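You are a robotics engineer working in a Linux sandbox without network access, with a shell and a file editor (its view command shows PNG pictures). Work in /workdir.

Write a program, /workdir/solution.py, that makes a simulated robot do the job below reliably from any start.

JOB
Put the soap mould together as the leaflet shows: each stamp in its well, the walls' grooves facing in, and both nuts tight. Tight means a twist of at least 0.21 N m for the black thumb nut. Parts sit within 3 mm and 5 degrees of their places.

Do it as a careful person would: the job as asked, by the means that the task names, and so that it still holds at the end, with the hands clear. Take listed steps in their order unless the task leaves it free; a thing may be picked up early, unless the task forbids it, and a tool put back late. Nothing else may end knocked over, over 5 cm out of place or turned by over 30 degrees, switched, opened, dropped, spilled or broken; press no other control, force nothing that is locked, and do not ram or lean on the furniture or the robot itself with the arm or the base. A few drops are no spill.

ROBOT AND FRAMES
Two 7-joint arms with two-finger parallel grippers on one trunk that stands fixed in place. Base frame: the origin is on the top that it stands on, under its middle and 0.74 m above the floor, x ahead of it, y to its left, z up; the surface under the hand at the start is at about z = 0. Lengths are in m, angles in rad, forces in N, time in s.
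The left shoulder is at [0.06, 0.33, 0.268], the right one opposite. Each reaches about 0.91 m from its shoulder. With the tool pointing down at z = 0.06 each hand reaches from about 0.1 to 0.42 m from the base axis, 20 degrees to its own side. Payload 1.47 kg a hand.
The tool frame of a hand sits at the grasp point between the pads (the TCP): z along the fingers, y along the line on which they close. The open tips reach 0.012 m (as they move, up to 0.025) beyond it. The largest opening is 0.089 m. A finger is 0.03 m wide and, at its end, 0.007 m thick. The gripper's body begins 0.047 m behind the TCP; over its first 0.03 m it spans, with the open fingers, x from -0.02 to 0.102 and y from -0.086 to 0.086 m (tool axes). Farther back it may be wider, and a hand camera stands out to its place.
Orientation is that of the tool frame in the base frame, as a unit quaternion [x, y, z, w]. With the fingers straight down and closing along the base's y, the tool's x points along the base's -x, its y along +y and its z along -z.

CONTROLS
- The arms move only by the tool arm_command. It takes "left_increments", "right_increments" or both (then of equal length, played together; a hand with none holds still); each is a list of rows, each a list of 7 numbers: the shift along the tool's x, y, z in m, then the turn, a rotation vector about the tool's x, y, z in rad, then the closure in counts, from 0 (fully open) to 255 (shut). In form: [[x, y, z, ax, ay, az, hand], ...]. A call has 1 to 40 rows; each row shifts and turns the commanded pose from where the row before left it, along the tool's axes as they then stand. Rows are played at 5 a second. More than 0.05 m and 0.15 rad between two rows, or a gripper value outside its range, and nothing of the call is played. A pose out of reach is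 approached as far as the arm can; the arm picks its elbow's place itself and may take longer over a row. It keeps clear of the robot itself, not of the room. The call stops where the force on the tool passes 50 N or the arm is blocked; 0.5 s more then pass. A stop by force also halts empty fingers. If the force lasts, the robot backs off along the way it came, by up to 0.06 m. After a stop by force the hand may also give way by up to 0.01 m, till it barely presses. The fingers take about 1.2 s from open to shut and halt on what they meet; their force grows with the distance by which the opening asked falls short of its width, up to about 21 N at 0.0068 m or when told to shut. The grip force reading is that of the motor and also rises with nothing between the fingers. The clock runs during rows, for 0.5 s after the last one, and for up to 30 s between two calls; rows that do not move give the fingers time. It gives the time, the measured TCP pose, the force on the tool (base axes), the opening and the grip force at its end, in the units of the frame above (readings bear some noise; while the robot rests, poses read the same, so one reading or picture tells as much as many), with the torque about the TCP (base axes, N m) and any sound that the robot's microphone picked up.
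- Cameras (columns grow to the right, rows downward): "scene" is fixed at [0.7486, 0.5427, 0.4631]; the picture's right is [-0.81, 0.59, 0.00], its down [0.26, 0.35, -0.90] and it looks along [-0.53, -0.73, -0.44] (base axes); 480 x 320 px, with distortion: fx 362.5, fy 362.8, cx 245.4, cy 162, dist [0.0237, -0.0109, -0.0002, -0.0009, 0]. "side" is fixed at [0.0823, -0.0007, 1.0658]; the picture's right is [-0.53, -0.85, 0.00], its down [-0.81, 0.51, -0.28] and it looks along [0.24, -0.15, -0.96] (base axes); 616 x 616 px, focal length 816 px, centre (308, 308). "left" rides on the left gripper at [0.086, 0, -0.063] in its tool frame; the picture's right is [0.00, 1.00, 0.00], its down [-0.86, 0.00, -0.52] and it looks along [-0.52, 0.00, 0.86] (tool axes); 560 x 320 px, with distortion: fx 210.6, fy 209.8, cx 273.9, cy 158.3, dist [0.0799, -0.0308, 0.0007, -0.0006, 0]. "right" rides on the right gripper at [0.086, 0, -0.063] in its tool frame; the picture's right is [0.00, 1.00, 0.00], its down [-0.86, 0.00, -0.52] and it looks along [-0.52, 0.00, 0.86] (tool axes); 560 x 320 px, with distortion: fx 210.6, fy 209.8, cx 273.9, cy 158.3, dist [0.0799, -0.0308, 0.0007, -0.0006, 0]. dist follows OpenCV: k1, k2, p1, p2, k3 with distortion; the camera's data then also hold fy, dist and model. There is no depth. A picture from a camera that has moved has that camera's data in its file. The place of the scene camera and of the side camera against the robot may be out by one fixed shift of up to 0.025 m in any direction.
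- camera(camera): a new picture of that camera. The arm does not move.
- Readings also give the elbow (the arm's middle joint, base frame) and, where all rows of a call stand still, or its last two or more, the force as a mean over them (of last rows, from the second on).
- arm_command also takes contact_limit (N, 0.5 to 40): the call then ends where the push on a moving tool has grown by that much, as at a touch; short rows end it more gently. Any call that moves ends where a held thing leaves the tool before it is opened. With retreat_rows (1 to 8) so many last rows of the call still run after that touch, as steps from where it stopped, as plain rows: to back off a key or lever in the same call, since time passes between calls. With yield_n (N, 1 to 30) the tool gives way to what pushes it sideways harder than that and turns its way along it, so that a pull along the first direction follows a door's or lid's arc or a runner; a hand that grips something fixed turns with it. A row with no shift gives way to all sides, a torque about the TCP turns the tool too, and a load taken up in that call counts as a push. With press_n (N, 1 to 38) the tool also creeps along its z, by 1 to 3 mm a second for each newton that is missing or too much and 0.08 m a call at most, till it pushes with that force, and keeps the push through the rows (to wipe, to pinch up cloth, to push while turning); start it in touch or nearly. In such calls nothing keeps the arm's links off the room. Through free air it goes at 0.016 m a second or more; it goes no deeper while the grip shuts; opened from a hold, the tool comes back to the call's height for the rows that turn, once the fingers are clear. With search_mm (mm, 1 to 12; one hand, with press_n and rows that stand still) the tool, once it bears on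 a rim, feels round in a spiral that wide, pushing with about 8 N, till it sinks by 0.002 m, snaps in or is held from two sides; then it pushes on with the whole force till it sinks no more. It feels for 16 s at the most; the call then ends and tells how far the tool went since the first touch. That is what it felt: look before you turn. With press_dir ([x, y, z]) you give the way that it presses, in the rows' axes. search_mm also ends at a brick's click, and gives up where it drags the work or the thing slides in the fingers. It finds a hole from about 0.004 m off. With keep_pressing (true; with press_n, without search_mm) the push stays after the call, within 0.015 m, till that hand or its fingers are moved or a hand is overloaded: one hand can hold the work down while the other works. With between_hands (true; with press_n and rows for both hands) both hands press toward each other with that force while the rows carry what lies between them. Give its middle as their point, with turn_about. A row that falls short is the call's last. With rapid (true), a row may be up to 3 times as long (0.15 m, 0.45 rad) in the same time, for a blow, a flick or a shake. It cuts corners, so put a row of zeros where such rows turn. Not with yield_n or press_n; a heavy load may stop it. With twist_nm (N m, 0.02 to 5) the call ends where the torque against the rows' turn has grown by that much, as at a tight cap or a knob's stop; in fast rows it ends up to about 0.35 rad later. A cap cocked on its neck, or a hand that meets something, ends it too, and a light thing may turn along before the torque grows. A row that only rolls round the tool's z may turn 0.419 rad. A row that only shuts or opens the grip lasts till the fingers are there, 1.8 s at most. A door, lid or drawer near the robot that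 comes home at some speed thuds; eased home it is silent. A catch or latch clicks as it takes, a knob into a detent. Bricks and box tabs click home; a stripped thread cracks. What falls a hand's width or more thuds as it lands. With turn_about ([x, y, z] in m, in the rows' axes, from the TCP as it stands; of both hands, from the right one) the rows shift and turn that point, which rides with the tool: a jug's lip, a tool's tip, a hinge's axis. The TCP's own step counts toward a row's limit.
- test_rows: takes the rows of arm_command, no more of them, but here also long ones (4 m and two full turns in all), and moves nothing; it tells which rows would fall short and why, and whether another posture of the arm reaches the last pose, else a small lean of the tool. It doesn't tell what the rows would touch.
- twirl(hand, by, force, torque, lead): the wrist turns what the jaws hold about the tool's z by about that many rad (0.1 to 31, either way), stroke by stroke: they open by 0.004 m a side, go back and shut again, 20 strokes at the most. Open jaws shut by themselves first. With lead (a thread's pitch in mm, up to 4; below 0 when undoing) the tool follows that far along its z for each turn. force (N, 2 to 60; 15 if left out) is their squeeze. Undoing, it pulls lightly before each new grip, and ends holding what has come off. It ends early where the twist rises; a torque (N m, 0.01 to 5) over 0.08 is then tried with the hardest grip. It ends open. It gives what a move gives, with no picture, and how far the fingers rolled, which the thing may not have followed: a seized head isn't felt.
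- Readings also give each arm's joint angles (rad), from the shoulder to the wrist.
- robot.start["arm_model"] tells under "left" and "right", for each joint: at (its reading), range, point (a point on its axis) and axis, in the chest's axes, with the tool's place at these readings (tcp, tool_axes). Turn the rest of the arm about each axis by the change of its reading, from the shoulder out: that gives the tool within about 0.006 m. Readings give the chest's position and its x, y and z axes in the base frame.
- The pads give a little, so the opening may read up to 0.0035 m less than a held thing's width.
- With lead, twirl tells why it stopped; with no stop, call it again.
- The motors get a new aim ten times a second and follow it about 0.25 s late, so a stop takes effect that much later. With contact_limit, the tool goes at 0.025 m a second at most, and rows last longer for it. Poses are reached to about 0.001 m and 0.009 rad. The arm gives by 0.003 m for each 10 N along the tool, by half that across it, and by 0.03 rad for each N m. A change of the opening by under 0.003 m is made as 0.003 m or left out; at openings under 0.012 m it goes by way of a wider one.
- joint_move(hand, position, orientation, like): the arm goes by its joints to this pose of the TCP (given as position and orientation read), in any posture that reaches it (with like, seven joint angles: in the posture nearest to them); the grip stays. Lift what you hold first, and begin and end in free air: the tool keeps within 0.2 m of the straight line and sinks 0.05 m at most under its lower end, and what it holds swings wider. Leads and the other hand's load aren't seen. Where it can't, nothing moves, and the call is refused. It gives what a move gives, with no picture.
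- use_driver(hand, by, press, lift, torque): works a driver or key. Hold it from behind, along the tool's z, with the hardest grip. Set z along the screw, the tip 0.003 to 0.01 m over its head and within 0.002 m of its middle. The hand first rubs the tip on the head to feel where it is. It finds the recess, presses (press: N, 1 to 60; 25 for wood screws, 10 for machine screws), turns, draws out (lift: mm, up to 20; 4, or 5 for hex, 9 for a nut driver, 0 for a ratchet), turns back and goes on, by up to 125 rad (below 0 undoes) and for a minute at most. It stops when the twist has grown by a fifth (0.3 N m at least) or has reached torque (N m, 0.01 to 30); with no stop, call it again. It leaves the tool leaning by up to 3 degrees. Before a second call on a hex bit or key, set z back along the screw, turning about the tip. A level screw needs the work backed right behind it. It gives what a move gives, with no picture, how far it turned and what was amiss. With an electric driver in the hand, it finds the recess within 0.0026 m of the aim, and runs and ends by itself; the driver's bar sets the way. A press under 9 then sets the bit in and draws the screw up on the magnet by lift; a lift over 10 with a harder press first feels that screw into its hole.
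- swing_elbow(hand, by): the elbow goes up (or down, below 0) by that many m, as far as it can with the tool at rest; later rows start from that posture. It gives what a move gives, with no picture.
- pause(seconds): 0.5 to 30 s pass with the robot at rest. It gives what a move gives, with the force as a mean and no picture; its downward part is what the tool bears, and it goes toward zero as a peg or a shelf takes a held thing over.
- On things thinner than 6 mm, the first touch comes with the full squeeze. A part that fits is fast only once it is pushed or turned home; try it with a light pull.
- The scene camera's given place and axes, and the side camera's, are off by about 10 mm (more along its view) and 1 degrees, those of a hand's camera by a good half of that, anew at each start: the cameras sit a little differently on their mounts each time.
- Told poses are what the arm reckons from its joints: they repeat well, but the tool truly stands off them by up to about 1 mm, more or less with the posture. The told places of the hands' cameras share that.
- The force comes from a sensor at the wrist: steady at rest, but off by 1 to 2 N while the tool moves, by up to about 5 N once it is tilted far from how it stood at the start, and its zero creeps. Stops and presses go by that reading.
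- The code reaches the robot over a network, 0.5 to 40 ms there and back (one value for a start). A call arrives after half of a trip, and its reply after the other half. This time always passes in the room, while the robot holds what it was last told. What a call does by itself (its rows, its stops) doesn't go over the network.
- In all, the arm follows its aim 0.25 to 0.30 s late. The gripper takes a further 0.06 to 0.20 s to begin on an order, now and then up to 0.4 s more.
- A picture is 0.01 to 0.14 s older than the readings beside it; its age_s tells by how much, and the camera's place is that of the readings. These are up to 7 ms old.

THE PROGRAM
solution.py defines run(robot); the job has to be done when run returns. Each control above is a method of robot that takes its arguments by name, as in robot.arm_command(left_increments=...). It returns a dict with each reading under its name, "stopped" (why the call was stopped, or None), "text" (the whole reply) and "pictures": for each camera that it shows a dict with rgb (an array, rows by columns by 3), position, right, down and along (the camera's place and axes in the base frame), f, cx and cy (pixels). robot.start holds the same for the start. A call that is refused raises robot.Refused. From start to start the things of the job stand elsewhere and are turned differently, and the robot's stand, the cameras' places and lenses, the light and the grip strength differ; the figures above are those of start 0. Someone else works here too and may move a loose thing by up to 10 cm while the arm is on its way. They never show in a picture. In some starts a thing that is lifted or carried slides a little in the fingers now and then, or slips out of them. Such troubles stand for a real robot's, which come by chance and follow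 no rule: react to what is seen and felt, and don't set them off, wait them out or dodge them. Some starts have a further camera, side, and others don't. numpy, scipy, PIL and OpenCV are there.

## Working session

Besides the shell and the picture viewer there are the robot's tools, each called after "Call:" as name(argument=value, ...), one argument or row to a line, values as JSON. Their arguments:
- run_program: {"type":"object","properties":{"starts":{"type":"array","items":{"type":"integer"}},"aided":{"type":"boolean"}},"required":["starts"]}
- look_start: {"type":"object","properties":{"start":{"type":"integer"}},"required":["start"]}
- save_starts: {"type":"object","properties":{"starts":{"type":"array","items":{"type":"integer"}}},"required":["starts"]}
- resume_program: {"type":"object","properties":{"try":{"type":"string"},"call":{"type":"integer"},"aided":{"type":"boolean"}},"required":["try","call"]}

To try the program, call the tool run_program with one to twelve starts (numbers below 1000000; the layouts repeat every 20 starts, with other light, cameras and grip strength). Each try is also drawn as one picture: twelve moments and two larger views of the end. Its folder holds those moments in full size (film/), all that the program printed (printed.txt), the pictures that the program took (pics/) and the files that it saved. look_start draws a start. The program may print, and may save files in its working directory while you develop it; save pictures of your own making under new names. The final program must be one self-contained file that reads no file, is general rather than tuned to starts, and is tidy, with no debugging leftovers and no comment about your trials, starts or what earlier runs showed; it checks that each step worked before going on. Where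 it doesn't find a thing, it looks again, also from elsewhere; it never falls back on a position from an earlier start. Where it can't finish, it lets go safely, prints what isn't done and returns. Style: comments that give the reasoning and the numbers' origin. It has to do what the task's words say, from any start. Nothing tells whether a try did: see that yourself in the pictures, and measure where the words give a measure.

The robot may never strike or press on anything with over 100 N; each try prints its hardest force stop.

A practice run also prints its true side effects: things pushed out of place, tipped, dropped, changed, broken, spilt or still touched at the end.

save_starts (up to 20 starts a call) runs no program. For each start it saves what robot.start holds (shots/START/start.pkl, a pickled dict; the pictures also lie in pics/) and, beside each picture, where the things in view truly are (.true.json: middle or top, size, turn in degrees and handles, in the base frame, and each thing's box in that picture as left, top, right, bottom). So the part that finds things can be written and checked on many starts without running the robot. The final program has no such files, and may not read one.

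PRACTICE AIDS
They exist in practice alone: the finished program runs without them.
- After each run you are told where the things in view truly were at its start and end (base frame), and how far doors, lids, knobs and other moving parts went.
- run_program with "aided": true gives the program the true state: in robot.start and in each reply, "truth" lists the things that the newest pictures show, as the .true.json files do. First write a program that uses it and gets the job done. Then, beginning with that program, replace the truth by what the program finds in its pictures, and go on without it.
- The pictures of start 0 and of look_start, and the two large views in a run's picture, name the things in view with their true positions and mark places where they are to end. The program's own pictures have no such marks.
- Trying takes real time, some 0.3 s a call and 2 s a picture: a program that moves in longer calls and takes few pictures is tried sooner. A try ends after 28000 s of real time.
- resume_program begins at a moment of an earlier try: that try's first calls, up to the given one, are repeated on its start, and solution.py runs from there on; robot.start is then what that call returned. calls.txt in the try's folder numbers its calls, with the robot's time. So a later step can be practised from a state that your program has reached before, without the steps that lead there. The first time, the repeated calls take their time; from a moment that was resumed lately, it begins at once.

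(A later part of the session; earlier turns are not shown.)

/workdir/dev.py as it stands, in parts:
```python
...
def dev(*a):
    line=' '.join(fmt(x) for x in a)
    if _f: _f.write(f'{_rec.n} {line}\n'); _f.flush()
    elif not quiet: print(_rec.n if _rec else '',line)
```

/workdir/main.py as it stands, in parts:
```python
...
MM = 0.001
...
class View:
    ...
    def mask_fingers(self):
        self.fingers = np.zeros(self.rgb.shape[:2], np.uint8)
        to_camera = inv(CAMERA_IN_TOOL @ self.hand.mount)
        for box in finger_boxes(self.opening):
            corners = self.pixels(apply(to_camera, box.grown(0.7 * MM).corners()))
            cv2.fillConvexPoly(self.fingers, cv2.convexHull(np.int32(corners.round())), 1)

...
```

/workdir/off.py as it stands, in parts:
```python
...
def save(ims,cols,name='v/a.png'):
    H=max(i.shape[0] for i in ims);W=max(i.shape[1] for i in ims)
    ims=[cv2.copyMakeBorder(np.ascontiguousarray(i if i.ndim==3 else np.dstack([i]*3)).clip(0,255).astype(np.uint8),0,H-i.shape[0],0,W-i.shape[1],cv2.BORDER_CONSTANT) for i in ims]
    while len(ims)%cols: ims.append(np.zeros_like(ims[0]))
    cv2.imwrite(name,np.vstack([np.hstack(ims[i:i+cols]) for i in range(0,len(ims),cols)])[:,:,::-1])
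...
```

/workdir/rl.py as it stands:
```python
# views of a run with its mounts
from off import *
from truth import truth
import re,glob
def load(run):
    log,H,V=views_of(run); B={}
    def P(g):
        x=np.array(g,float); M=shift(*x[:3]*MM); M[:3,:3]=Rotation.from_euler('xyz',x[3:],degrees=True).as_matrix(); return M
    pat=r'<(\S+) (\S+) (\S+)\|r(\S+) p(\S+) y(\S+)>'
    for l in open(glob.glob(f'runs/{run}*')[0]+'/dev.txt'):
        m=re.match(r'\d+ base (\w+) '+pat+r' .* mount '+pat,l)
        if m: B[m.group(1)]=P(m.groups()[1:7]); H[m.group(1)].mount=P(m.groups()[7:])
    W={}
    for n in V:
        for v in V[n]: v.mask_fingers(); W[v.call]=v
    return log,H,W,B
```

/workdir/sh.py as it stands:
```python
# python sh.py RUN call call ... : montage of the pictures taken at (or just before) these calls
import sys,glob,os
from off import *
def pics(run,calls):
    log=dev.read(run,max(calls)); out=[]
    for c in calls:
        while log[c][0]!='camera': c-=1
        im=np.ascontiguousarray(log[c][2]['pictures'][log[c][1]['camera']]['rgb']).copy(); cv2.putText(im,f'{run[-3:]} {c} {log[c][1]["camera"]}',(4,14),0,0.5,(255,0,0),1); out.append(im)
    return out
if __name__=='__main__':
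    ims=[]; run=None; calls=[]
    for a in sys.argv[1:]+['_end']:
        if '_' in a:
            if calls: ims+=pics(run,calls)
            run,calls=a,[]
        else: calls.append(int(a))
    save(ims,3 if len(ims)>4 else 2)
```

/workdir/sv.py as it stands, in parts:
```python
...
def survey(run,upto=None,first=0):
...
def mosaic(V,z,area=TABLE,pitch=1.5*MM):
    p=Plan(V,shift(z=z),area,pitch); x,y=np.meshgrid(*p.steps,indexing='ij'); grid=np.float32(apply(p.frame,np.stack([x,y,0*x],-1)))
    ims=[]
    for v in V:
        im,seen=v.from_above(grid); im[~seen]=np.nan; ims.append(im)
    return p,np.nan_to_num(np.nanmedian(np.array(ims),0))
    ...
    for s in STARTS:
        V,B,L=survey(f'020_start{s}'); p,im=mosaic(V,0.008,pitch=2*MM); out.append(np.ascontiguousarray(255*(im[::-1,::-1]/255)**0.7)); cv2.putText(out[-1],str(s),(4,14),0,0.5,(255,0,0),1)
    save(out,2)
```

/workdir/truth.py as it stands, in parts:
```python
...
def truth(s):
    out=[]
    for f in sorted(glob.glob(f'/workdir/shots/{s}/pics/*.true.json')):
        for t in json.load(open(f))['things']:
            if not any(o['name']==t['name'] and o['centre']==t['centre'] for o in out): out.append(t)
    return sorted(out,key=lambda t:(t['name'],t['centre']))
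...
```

```bash
cd /workdir && export OMP_NUM_THREADS=1 OPENBLAS_NUM_THREADS=1 && grep -n "check thumb\|check clamp" runs/020_start111/dev.txt runs/020_start104/dev.txt; grep -n "found" runs/020_start104/dev.txt | cut -c1-80 | tail; python - <<'EOF'
from sv import *
import warnings; warnings.simplefilter('ignore')
V,B,L=survey('020_start104',upto=2000,first=700)
print([(v.call,v.hand.name) for v in V][:200])
EOF
```

```text
runs/020_start111/dev.txt:212:623   check clamp bar <0.0 0.2 0.2|r-1.8 p-0.2 y-0.1> 0.78 551.65
runs/020_start111/dev.txt:227:716   check thumb nut <-0.0 -0.3 -0.3|r-0.7 p-1.1 y0.0> 0.66 224.49
runs/020_start111/dev.txt:240:806   check thumb nut <-0.2 0.4 0.4|r-1.4 p0.4 y-0.0> 0.60 240.80
runs/020_start104/dev.txt:207:602   check clamp bar <-0.2 -0.0 0.5|r-3.6 p0.1 y-0.2> 0.67 542.30
runs/020_start104/dev.txt:233:717   check thumb nut <0.4 0.2 1.1|r3.1 p-1.3 y-0.0> 0.65 248.30
320:1118 found thumb nut 1 <92.8 380.1 7.6|r7.5 p2.7 y0.2> 0.47
322:1124 found thumb nut 1 <216.0 479.5 18.6|r66.3 p4.3 y-82.5> 0.38
324:1130 found thumb nut 1 <233.6 343.5 23.6|r57.9 p-0.5 y-0.8> 0.53
326:1136 found thumb nut 1 <92.3 377.8 6.7|r2.4 p-1.1 y-0.0> 0.46
327:1143 no view the left hand may not go to [0.24 0.26 0.16]: it found no way t
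328:1166 no view the right hand may not go to [ 0.24 -0.26  0.16]: it found no w
330:1189 found thumb nut 1 <247.6 317.9 11.3|r63.9 p0.1 y0.3> 0.45
332:1195 found thumb nut 1 <222.8 309.1 11.3|r54.1 p-0.6 y-90.9> 0.48
334:1201 found thumb nut 1 <215.6 417.6 21.2|r36.1 p0.6 y45.3> 0.43
336:1207 found thumb nut 1 <224.1 395.2 23.0|r57.4 p-3.2 y-49.7> 0.49
[(710, 'right'), (714, 'right'), (717, 'right'), (722, 'left'), (725, 'left'), (730, 'left'), (735, 'left'), (738, 'left'), (741, 'left'), (744, 'left'), (749, 'left'), (754, 'left'), (757, 'left'), (760, 'left'), (763, 'left'), (766, 'left'), (769, 'left'), (772, 'left'), (775, 'left'), (778, 'left'), (781, 'left'), (784, 'left'), (787, 'left'), (790, 'left'), (793, 'left'), (796, 'left'), (800, 'right'), (803, 'right'), (806, 'right'), (809, 'right'), (812, 'right'), (815, 'right'), (818, 'right'), (822, 'left'), (825, 'left'), (828, 'left'), (832, 'left'), (835, 'left'), (838, 'left'), (844, 'left'), (846, 'left'), (854, 'left'), (857, 'left'), (863, 'left'), (865, 'left'), (873, 'left'), (876, 'left'), (879, 'left'), (882, 'left'), (885, 'left'), (888, 'left'), (891, 'left'), (894, 'left'), (897, 'left'), (900, 'left'), (903, 'left'), (906, 'left'), (909, 'left'), (912, 'left'), (915, 'left'), (919, 'right'), (922, 'right'), (925, 'right'), (928, 'right'), (931, 'right'), (934, 'right'), (937, 'right'), (941, 'left'), (944, 'left'), (947, 'left'), (950, 'left'), (953, 'left'), (956, 'left'), (959, 'left'), (962, 'left'), (967, 'left'), (969, 'left'), (977, 'left'), (980, 'left'), (983, 'left'), (986, 'left'), (989, 'left'), (992, 'left'), (995, 'left'), (998, 'left'), (1001, 'left'), (1004, 'left'), (1007, 'left'), (1010, 'left'), (1013, 'left'), (1016, 'left'), (1019, 'left'), (1023, 'right'), (1026, 'right'), (1029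, 'right'), (1032, 'right'), (1035, 'right'), (1038, 'right'), (1041, 'right'), (1046, 'left'), (1050, 'left'), (1053, 'left'), (1056, 'left'), (1059, 'left'), (1062, 'left'), (1065, 'left'), (1068, 'left'), (1071, 'left'), (1074, 'left'), (1077, 'left'), (1080, 'left'), (1083, 'left'), (1086, 'left'), (1089, 'left'), (1093, 'right'), (1096, 'right'), (1099, 'right'), (1102, 'right'), (1105, 'right'), (1108, 'right'), (1111, 'right'), (1115, 'left'), (1118, 'left'), (1121, 'left'), (1124, 'left'), (1127, 'left'), (1130, 'left'), (1133, 'left'), (1136, 'left'), (1139, 'left'), (1142, 'left'), (1146, 'left'), (1149, 'left'), (1152, 'left'), (1155, 'left'), (1158, 'left'), (1162, 'right'), (1165, 'right'), (1169, 'right'), (1172, 'right'), (1175, 'right'), (1178, 'right'), (1181, 'right'), (1186, 'left'), (1189, 'left'), (1192, 'left'), (1195, 'left'), (1198, 'left'), (1201, 'left'), (1204, 'left'), (1207, 'left')]
```

```bash
cd /workdir && export OMP_NUM_THREADS=1 OPENBLAS_NUM_THREADS=1 && python - <<'EOF'
from sv import *
import warnings; warnings.simplefilter('ignore')
V,B,L=survey('020_start104',upto=1190,first=722)
for v in V: v.mask_fingers()
out=[]
for z in (8,14,20,24):
    vs=[v for v in V if v.hand.name=='left']
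    p,im=mosaic(vs,z*MM,(0.19,0.49,0.04,0.34),0.7*MM); out.append(np.ascontiguousarray(255*(im[::-1,::-1]/255)**0.6)); cv2.putText(out[-1],str(z),(4,14),0,0.5,(255,0,0),1)
for z in (8,16,22,28):
    vs=[v for v in V if v.hand.name=='right']
    p,im=mosaic(vs,z*MM,(0.19,0.51,-0.53,-0.23),0.7*MM); out.append(np.ascontiguousarray(255*(im[::-1,::-1]/255)**0.6)); cv2.putText(out[-1],str(z),(4,14),0,0.5,(255,0,0),1)
save(out,4)
EOF
```

```text
(no output)
```

View /workdir/v/a.png

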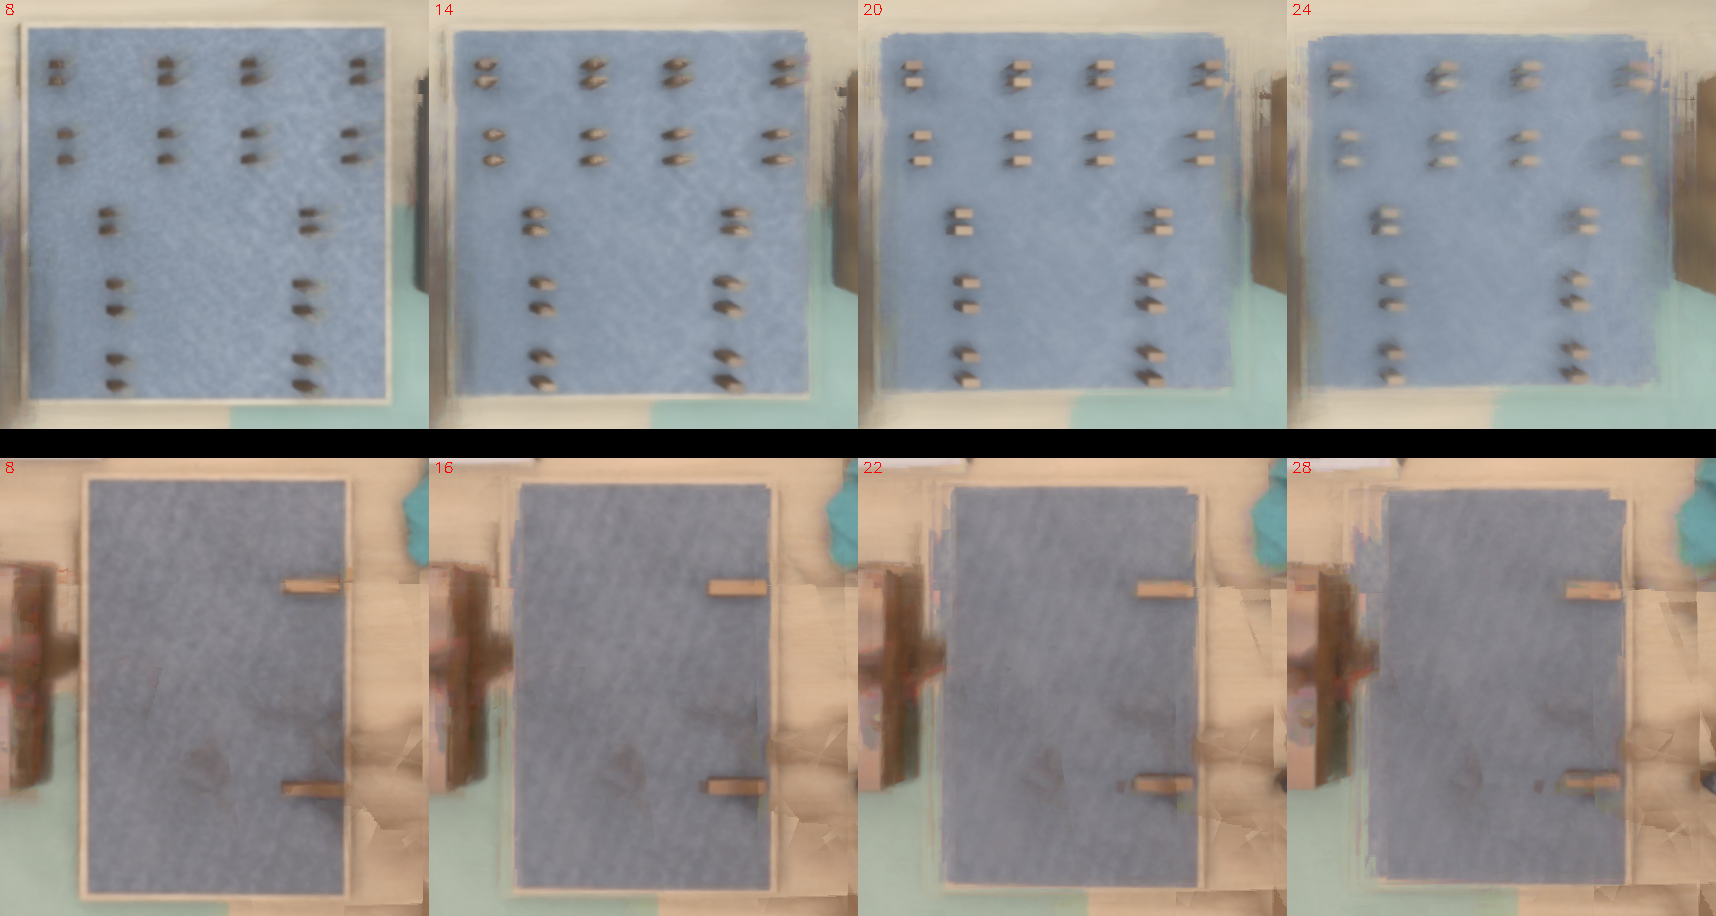

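```bash
cd /workdir && python st.py 020 | cut -c1-1500; grep -n -A14 "^4[0-9][0-9] direct long wall" runs/020_start108/dev.txt | cut -c1-170 | head -70
```

```text
stamp 67 max |off| [1.2 1.  1.4 2.9 3.8 0. ] q min 0.60
     104: 2.7~ 0.2 |104: 2.8~ 0.8 |107: 3.1~ 0.7 |108: S(-4.6,0.0) -0.3 |110: S(-4.1,0.0) 0.1 |116: 2.9~ -0.0
     ! 102 285 [0.7, -0.1, -0.4, -0.5, -3.8, 0.0, 0.71]
long wall 21 max |off| [1.5 0.7 3.1 2.4 1.2 0.3] q min 0.45
     102: 35.4~ 16.8~ -0.1 |102: S(-3.8,0.0) 36.0~ 28.1~ 24.4~ 10.5~ 8.2~ 5.3 |104: 35.9~ -0.1 |104: 34.9~ -0.1 |105: 35.1~ -0.5 |105: 35.6~ 33.1~ 22.0~ 16.2~ 8.6~ -0.1 |106: 36.3~ 8.2~ 0.2 |106: 35.5~ 33.5~ 6.4 |107: 8.8~ -0.2 |107: 35.6~ -0.2 |108: S(-9.1,0.0) 26.6~ 8.3~ 7.4 |110: 34.9~ 19.1~ -0.5 |110: S(12.7,0.0) 34.7~ 13.9~ 8.5~ -0.0 |111: 11.1~ -0.1 |111: 36.1~~ 11.6~ 0.3 |114: 36.3~ 4.1 |114: 35.6~ 0.0 |116: 36.2~~ 19.3~ -0.2 |116: 35.6~ -0.1 |118: -0.1 |118: 12.8~ 0.1
     ! 108 458 [-1.5, 0.3, 3.1, 2.4, 1.2, -0.1, 0.45]
short wall 20 max |off| [1.1 0.6 0.9 1.  1.2 0.6] q min 0.75
     102: -0.1 |102: 5.9 |104: -0.3 |104: 35.3~ 0.1 |105: 0.0 |105: 35.8~ 0.2 |106: 36.1~ -0.2 |106: 36.2~ -0.0 |107: -0.0 |107: 34.6~ 10.8~ -1.1 |110: 36.9~ 32.4~ 21.7~ 20.8~ 0.2 |110: 35.5~ -0.3 |111: 36.2~ 0.1 |111: 0.0 |114: 0.4 |114: 35.9~ 0.4 |116: -0.1 |116: -1.0 |118: 35.7~ 0.1 |118: 0.2
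long divider 10 max |off| [1.5 0.5 0.9 0.9 0.4 0.3] q min 0.16
     104: -0.3 |105: -0.4 |106: 0.0 |107: 0.3 |107: |111: 0.0 |114: 0.5 |114: |116: -0.3 |118: 0.2
     ! 114 563 [0.9, -0.0, 0.2, -0.1, 0.3, -0.2, 0.16]
     ! 116 530 [0.2, -0.1, 0.5, 0.3, -0.4, -0.0, 0.34]
cross divider 16 max |off| [1.6 1.  1.  0.7 0.7 0.4] q min 0.76
     104: 38.0~ -0.0 |104: -0.0 |105: 0.1 |105: -0.1 |106: 38.1~ 0.1 |106: 0.1 |107: -0.0 |107: -0.2 |111: 37.9~ 19.7~~~ -0.1 |111: -0.1 |114: 38.3~ 0.2 |114: 0.3 |116: -0.1 |116: 0.1 |118: -0.1 |118: 0.1
clamp bar 8 max |off| [1.2 0.6 0.5 3.6 0.3 0.2] q min 0.62
     104: 19.6~ 8.7~ 1.2 |105: 18.0~ 8.0~ 5.2 |106: 7.3 |107: 7.7 |111: -0.1 |114: 18.9~ 0.5 |116: -0.2 |118: 19.2~ 16.1~ 7.1
     ! 104 602 [-0.2, -0.0, 0.5, -3.6, 0.1, -0.2, 0.67]
thumb nut 14 max |off| [0.7 1.1 1.1 3.3 2.5 0. ] q min 0.04
     104: -0.6 |105: S(-2.3,0.0) -2.7 |106: -0.5 |106: -0.8 |107: -0.7 |107: S(-3.7,-0.0) -2.7 |111: -0.5 |111: -0.4 |114: -0.5 |114: -0.6 |116: 0.5 |116: -0.8 |118: -0.7 |118: -0.4
     ! 107 1106 [-0.2, -1.1, -0.5, 1.8, -1.1, 0.0, 0.0362]
     ! 114 786 [0.3, 0.0, 0.3, -3.3, -1.2, 0.0, 0.54]
132:422 direct long wall left <26.5 -0.0 23.7|r180.0 p-30.0 y180.0> 0.0280 4.47 [-0.81 -0.52 0.00 3.10 0.40 1.01 -2.68] 3.27
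133-428   last look [0.0 0.4 0.1]m 0.97 116.83
134-428   measure long wall <189.3 345.3 27.1|r1.2 p-0.0 y89.1> 0.86 -> <189.3 345.3 27.1|r1.2 p-0.0 y89.1> 0.86
135-430   last look [-0.2 0.2 0.2]m 0.94 113.00
136-430   measure long wall <189.2 345.4 27.0|r1.0 p-0.0 y89.0> 0.86 -> <189.2 345.4 27.0|r1.0 p-0.0 y89.0> 0.86
137-433   shut 0.0100 [-0.04 1.03 0.73] [-0.06 -0.02 0.03]
138-438   in hand [0.50 0.00 -0.00] [0.85 9.06 -0.01] [0.86 8.01 -0.57]
139-438   SLID <0.0 0.0 -9.1|r-0.0 p0.0 y0.0>
140-438   base <-0.2 0.4 -0.0|r0.0 p-0.0 y0.0> 0.83 302.00 0.83
141-440   in hand [0.86 0.03 -0.01] [0.87 0.30 0.00] [0.89 -1.33 -0.68]
142-441   feed [0.1 -0.2 26.6]m [-0.85 -0.48 0.62] [-30.0 -40.0 20.0]m True
143-442   in hand [0.86 -0.03 -0.01] [0.87 0.81 0.01] [0.89 -1.36 -0.78]
144-443   rubbed 0.0009 [-0.0 -0.5 24.7]m [-0.43 -0.64 -0.66] [-0.13 0.01 -0.01]
145-444   feed [-0.1 -0.4 8.3]m [-0.35 0.12 -0.68] [-0.15 -0.07 0.06] True
146-445   in hand [0.87 0.04 -0.02] [0.87 0.34 0.00] [0.87 -2.19 -1.05]
--
152:464 direct long wall left <14.0 -0.0 27.0|r180.0 p-0.0 y180.0> 0.0170 1.50 [-0.07 -0.16 0.00 2.80 0.00 0.50 1.46] 1.02
153-469   last look [0.3 -0.4 0.4]m 0.95 98.96
154-469   measure long wall <370.6 364.1 27.4|r-0.7 p0.0 y-92.5> 0.89 -> <370.8 364.2 27.9|r-0.0 p0.0 y-92.5> 0.85
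155-471   last look [-0.0 -0.2 -0.5]m 0.91 104.39
156-471   measure long wall <370.6 364.1 27.4|r-0.7 p-0.1 y-92.4> 0.89 -> <370.8 364.3 27.9|r-0.0 p0.0 y-92.4> 0.86
157-474   shut 0.0100 [-0.64 0.22 0.30] [0.03 -0.06 0.00]
158-479   in hand [0.88 -0.02 -0.01] [0.88 0.03 -0.01] [0.88 -0.05 0.00]
159-479   base <0.8 0.4 -0.0|r0.0 p-0.0 y-0.1> 0.77 218.29 0.77
160-481   in hand [0.90 -0.03 -0.01] [0.90 0.03 -0.02] [0.90 -0.01 -0.09]
161-482   feed [-0.4 -0.2 39.8]m [-0.52 0.23 0.55] [-0.09 -0.04 -0.01] True
162-483   rubbed 0.0009 [-0.5 0.2 39.6]m [-0.72 -0.28 3.57] [0.00 -0.07 0.06]
163-484   in hand [0.86 0.02 -0.00] [0.86 0.04 0.00] [0.86 -0.06 0.22]
164-485   rubbed 0.0014 [-0.9 0.1 39.5]m [-0.35 -0.32 3.93] [-0.22 0.02 -0.03]
165-486   rubbed 0.0019 [-0.3 -0.4 39.4]m [-0.25 -0.86 3.62] [20.0 -10.0 20.0]m
166-487   in hand [0.92 -0.10 0.01] [0.92 -0.08 -0.00] [0.81 -0.26 1.07]
```

```bash
cd /workdir && export OMP_NUM_THREADS=1 OPENBLAS_NUM_THREADS=1 && ls runs/020_start108 | head; sed -n 1,200p runs/020_start108/dev.txt | awk '$1>=290 && $1<=420' | cut -c1-170; grep -o "[a-z]* stamp[^|]*" runs/020_start108/*.txt | grep -v dev.txt | head
```

```text
calls.txt
dev.txt
film
film.png
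log.pkl
pics
printed.txt
solution.py
292   measure honey stamp <401.4 -165.4 15.2|r-1.3 p1.8 y-0.1> 0.91 -> <401.6 -165.3 15.3|r-0.0 p0.0 y0.7> 0.88
292 direct honey stamp right <0.0 0.0 23.5|r180.0 p-0.0 y0.0> 0.0540 0.25 [0.45 0.09 0.00 2.58 -0.00 0.47 -0.34] 1.06
298   last look [-0.3 -0.0 -0.2]m 0.92 91.07
298   measure honey stamp <401.3 -165.4 15.0|r-1.0 p1.3 y-0.0> 0.91 -> <401.5 -165.2 15.2|r-0.0 p0.0 y-0.0> 0.89
300   last look [-0.3 -0.5 -0.6]m 0.76 103.62
300   measure honey stamp <401.4 -165.4 15.0|r-0.6 p1.1 y-0.0> 0.86 -> <401.5 -165.3 15.2|r-0.0 p0.0 y-0.0> 0.83
303   shut 0.0351 [-0.41 -0.39 0.34] [0.05 -0.08 0.02]
306 MISHAP the honey stamp slipped out of the fingers <376.5 -84.6 133.2|r-0.0 p0.5 y76.2>
313   refresh honey stamp <377.1 -84.5 21.5|r0.5 p-3.7 y-0.0> 0.0000 55.55
313 found honey stamp 1 <454.6 42.8 17.9|r86.1 p-0.1 y86.7> 0.78
320   refresh honey stamp <455.7 43.5 18.0|r88.6 p-0.1 y85.1> 0.58 114.81
320   measure honey stamp <455.7 43.5 18.3|r88.9 p-0.2 y84.7> 0.59 -> <455.7 43.5 18.3|r88.9 p-0.1 y84.7> 0.59
320 handover honey stamp right <19.2 -0.0 -16.1|r-0.0 p-50.0 y0.0> <-0.0 0.0 23.5|r180.0 p-0.0 y90.0> <360.0 0.0 230.0|r-11.7 p-64.5 y-79.4>
326   last look [-1.6 0.4 0.5]m 0.69 37.51
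326   measure honey stamp <454.4 43.8 20.6|r87.6 p0.1 y87.1> 0.82 -> <454.4 43.8 20.6|r87.6 p0.1 y87.1> 0.82
328   last look [0.1 0.2 0.6]m 0.85 45.91
328   measure honey stamp <454.5 43.9 22.6|r87.6 p0.0 y87.4> 0.86 -> <454.5 43.9 22.6|r87.6 p0.0 y87.4> 0.86
331   shut 0.0348 [-0.93 -0.87 0.09] [0.11 -0.06 0.10]
332 MISHAP the honey stamp slipped out of the fingers <454.4 43.8 48.9|r5.1 p-88.9 y169.6>
340   refresh honey stamp <452.9 42.8 17.2|r-1.9 p-0.7 y0.0> 0.37 146.93
340 found honey stamp 1 <445.2 50.2 15.4|r75.5 p-4.5 y-98.6> 0.51
340   measure honey stamp <445.5 49.3 15.8|r76.6 p-4.3 y-97.8> 0.53 -> <445.5 49.3 15.8|r76.6 p-4.3 y-97.8> 0.53
340 spare honey stamp <18.2 0.0 15.3|r180.0 p50.0 y-0.0> <435.0 50.9 37.0|r-180.0 p-26.7 y-8.8> <102.0 3.9 49.5|r180.0 p5.0 y-90.0>
345   last look [0.1 -0.1 -0.0]m 0.62 38.80
345   measure honey stamp <446.7 47.5 15.9|r81.3 p0.3 y-97.4> 0.56 -> <446.7 47.5 15.9|r81.3 p0.3 y-97.4> 0.56
347   last look [0.1 0.2 -0.1]m 0.53 73.18
347   measure honey stamp <446.9 47.2 15.9|r82.1 p0.0 y-97.1> 0.54 -> <446.9 47.2 15.9|r82.1 p0.0 y-97.1> 0.54
350   shut 0.0356 [-0.25 0.48 1.16] [-0.08 0.10 -0.07]
365   refresh honey stamp <100.1 5.8 19.2|r-1.1 p-43.8 y-89.7> 0.16 114.20
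365 found honey stamp 1 <94.4 -8.4 7.1|r1.4 p1.2 y0.0> 0.91
373   measure honey stamp <94.0 -7.5 7.1|r-1.9 p0.4 y0.0> 0.84 -> <94.0 -7.3 7.3|r0.0 p-0.0 y-135.8> 0.82
373 direct honey stamp right <0.0 0.0 23.5|r180.0 p-0.0 y0.0> 0.0540 0.25 [1.47 -0.03 0.00 2.77 -0.00 0.40 -0.11] 1.06
377 MISHAP the honey stamp is out of reach this way 
378 no view the right hand has no way to [ 0.1  -0.    0.14]
384   measure honey stamp <93.8 -7.7 6.8|r-2.4 p2.2 y-0.0> 0.76 -> <93.8 -7.7 6.7|r0.2 p-3.2 y-134.9> 0.76
384 direct honey stamp right <0.0 0.0 23.5|r180.0 p-0.0 y0.0> 0.0540 0.31 [1.45 -0.01 0.00 2.73 0.07 0.47 0.55] 1.06
390   last look [-0.4 -0.3 -0.2]m 0.92 92.09
390   measure honey stamp <93.7 -7.6 7.1|r1.5 p0.2 y138.3> 0.81 -> <93.8 -7.5 7.3|r0.0 p0.0 y138.3> 0.79
392   last look [-0.4 -0.6 -0.9]m 0.74 102.36
392   measure honey stamp <93.6 -7.8 6.7|r-1.3 p0.7 y-0.0> 0.79 -> <93.8 -7.4 7.2|r-0.0 p0.0 y0.0> 0.76
395   shut 0.0356 [-0.41 -0.33 0.22] [0.01 -0.08 0.00]
400   in hand [0.74 -0.24 0.02] [0.71 0.44 0.02] [0.74 -0.24 0.02]
400   base <-0.5 0.0 -0.0|r-0.0 p-0.0 y0.1> 0.82 179.20 0.82
402   in hand [0.81 -0.22 0.02] [0.81 -0.24 0.02] [0.81 -0.22 0.02]
403   feed [0.3 -0.0 0.6]m [-0.07 0.02 0.93] [0.02 -0.07 0.01] True
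415   check honey stamp <-0.4 0.6 -0.3|r1.0 p0.2 y-0.0> 0.84 251.34
runs/020_start108/printed.txt:pine stamp is no longer where it was.
runs/020_start108/printed.txt:honey stamp slipped out of the fingers.
runs/020_start108/printed.txt:honey stamp slipped out of the fingers.
runs/020_start108/printed.txt:honey stamp is out of reach this way.
```

```bash
cd /workdir && export OMP_NUM_THREADS=1 OPENBLAS_NUM_THREADS=1 && python sh.py 020_start108 298 300 326 328 345 390 392 415 412
```

```text
(no output)
```

View /workdir/v/a.png

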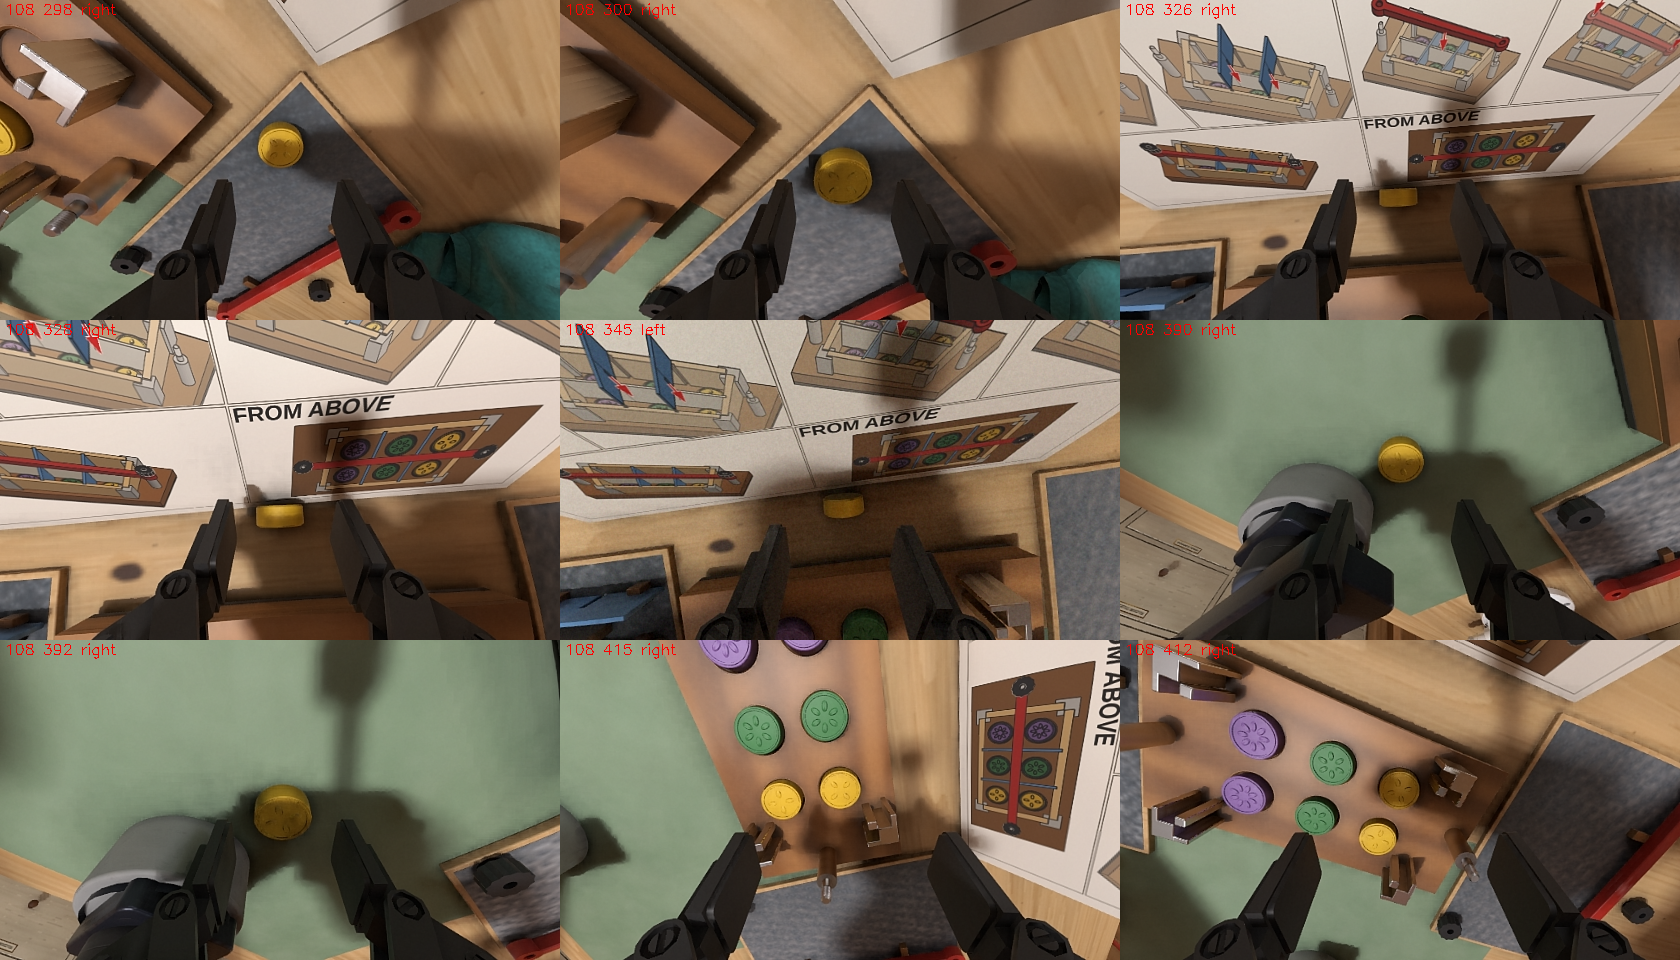

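```bash
cd /workdir && export OMP_NUM_THREADS=1 OPENBLAS_NUM_THREADS=1
python - <<'EOF'
from sv import *
import warnings; warnings.simplefilter('ignore')
out=[]
for s,a in ((104,(0.17,0.47,0.3,0.6)),(107,(0.14,0.44,0.3,0.6))):
  V,B,L=survey(f'020_start{s}')
  for z in (60,66,70,76):
    vs=[v for v in V if v.hand.name=='left']
    p,im=mosaic(vs,z*MM,a,0.7*MM); out.append(np.ascontiguousarray(255*(im[::-1,::-1]/255)**0.6)); cv2.putText(out[-1],str(z),(4,14),0,0.5,(255,0,0),1)
save(out,4)
EOF
```

```text
(no output)
```

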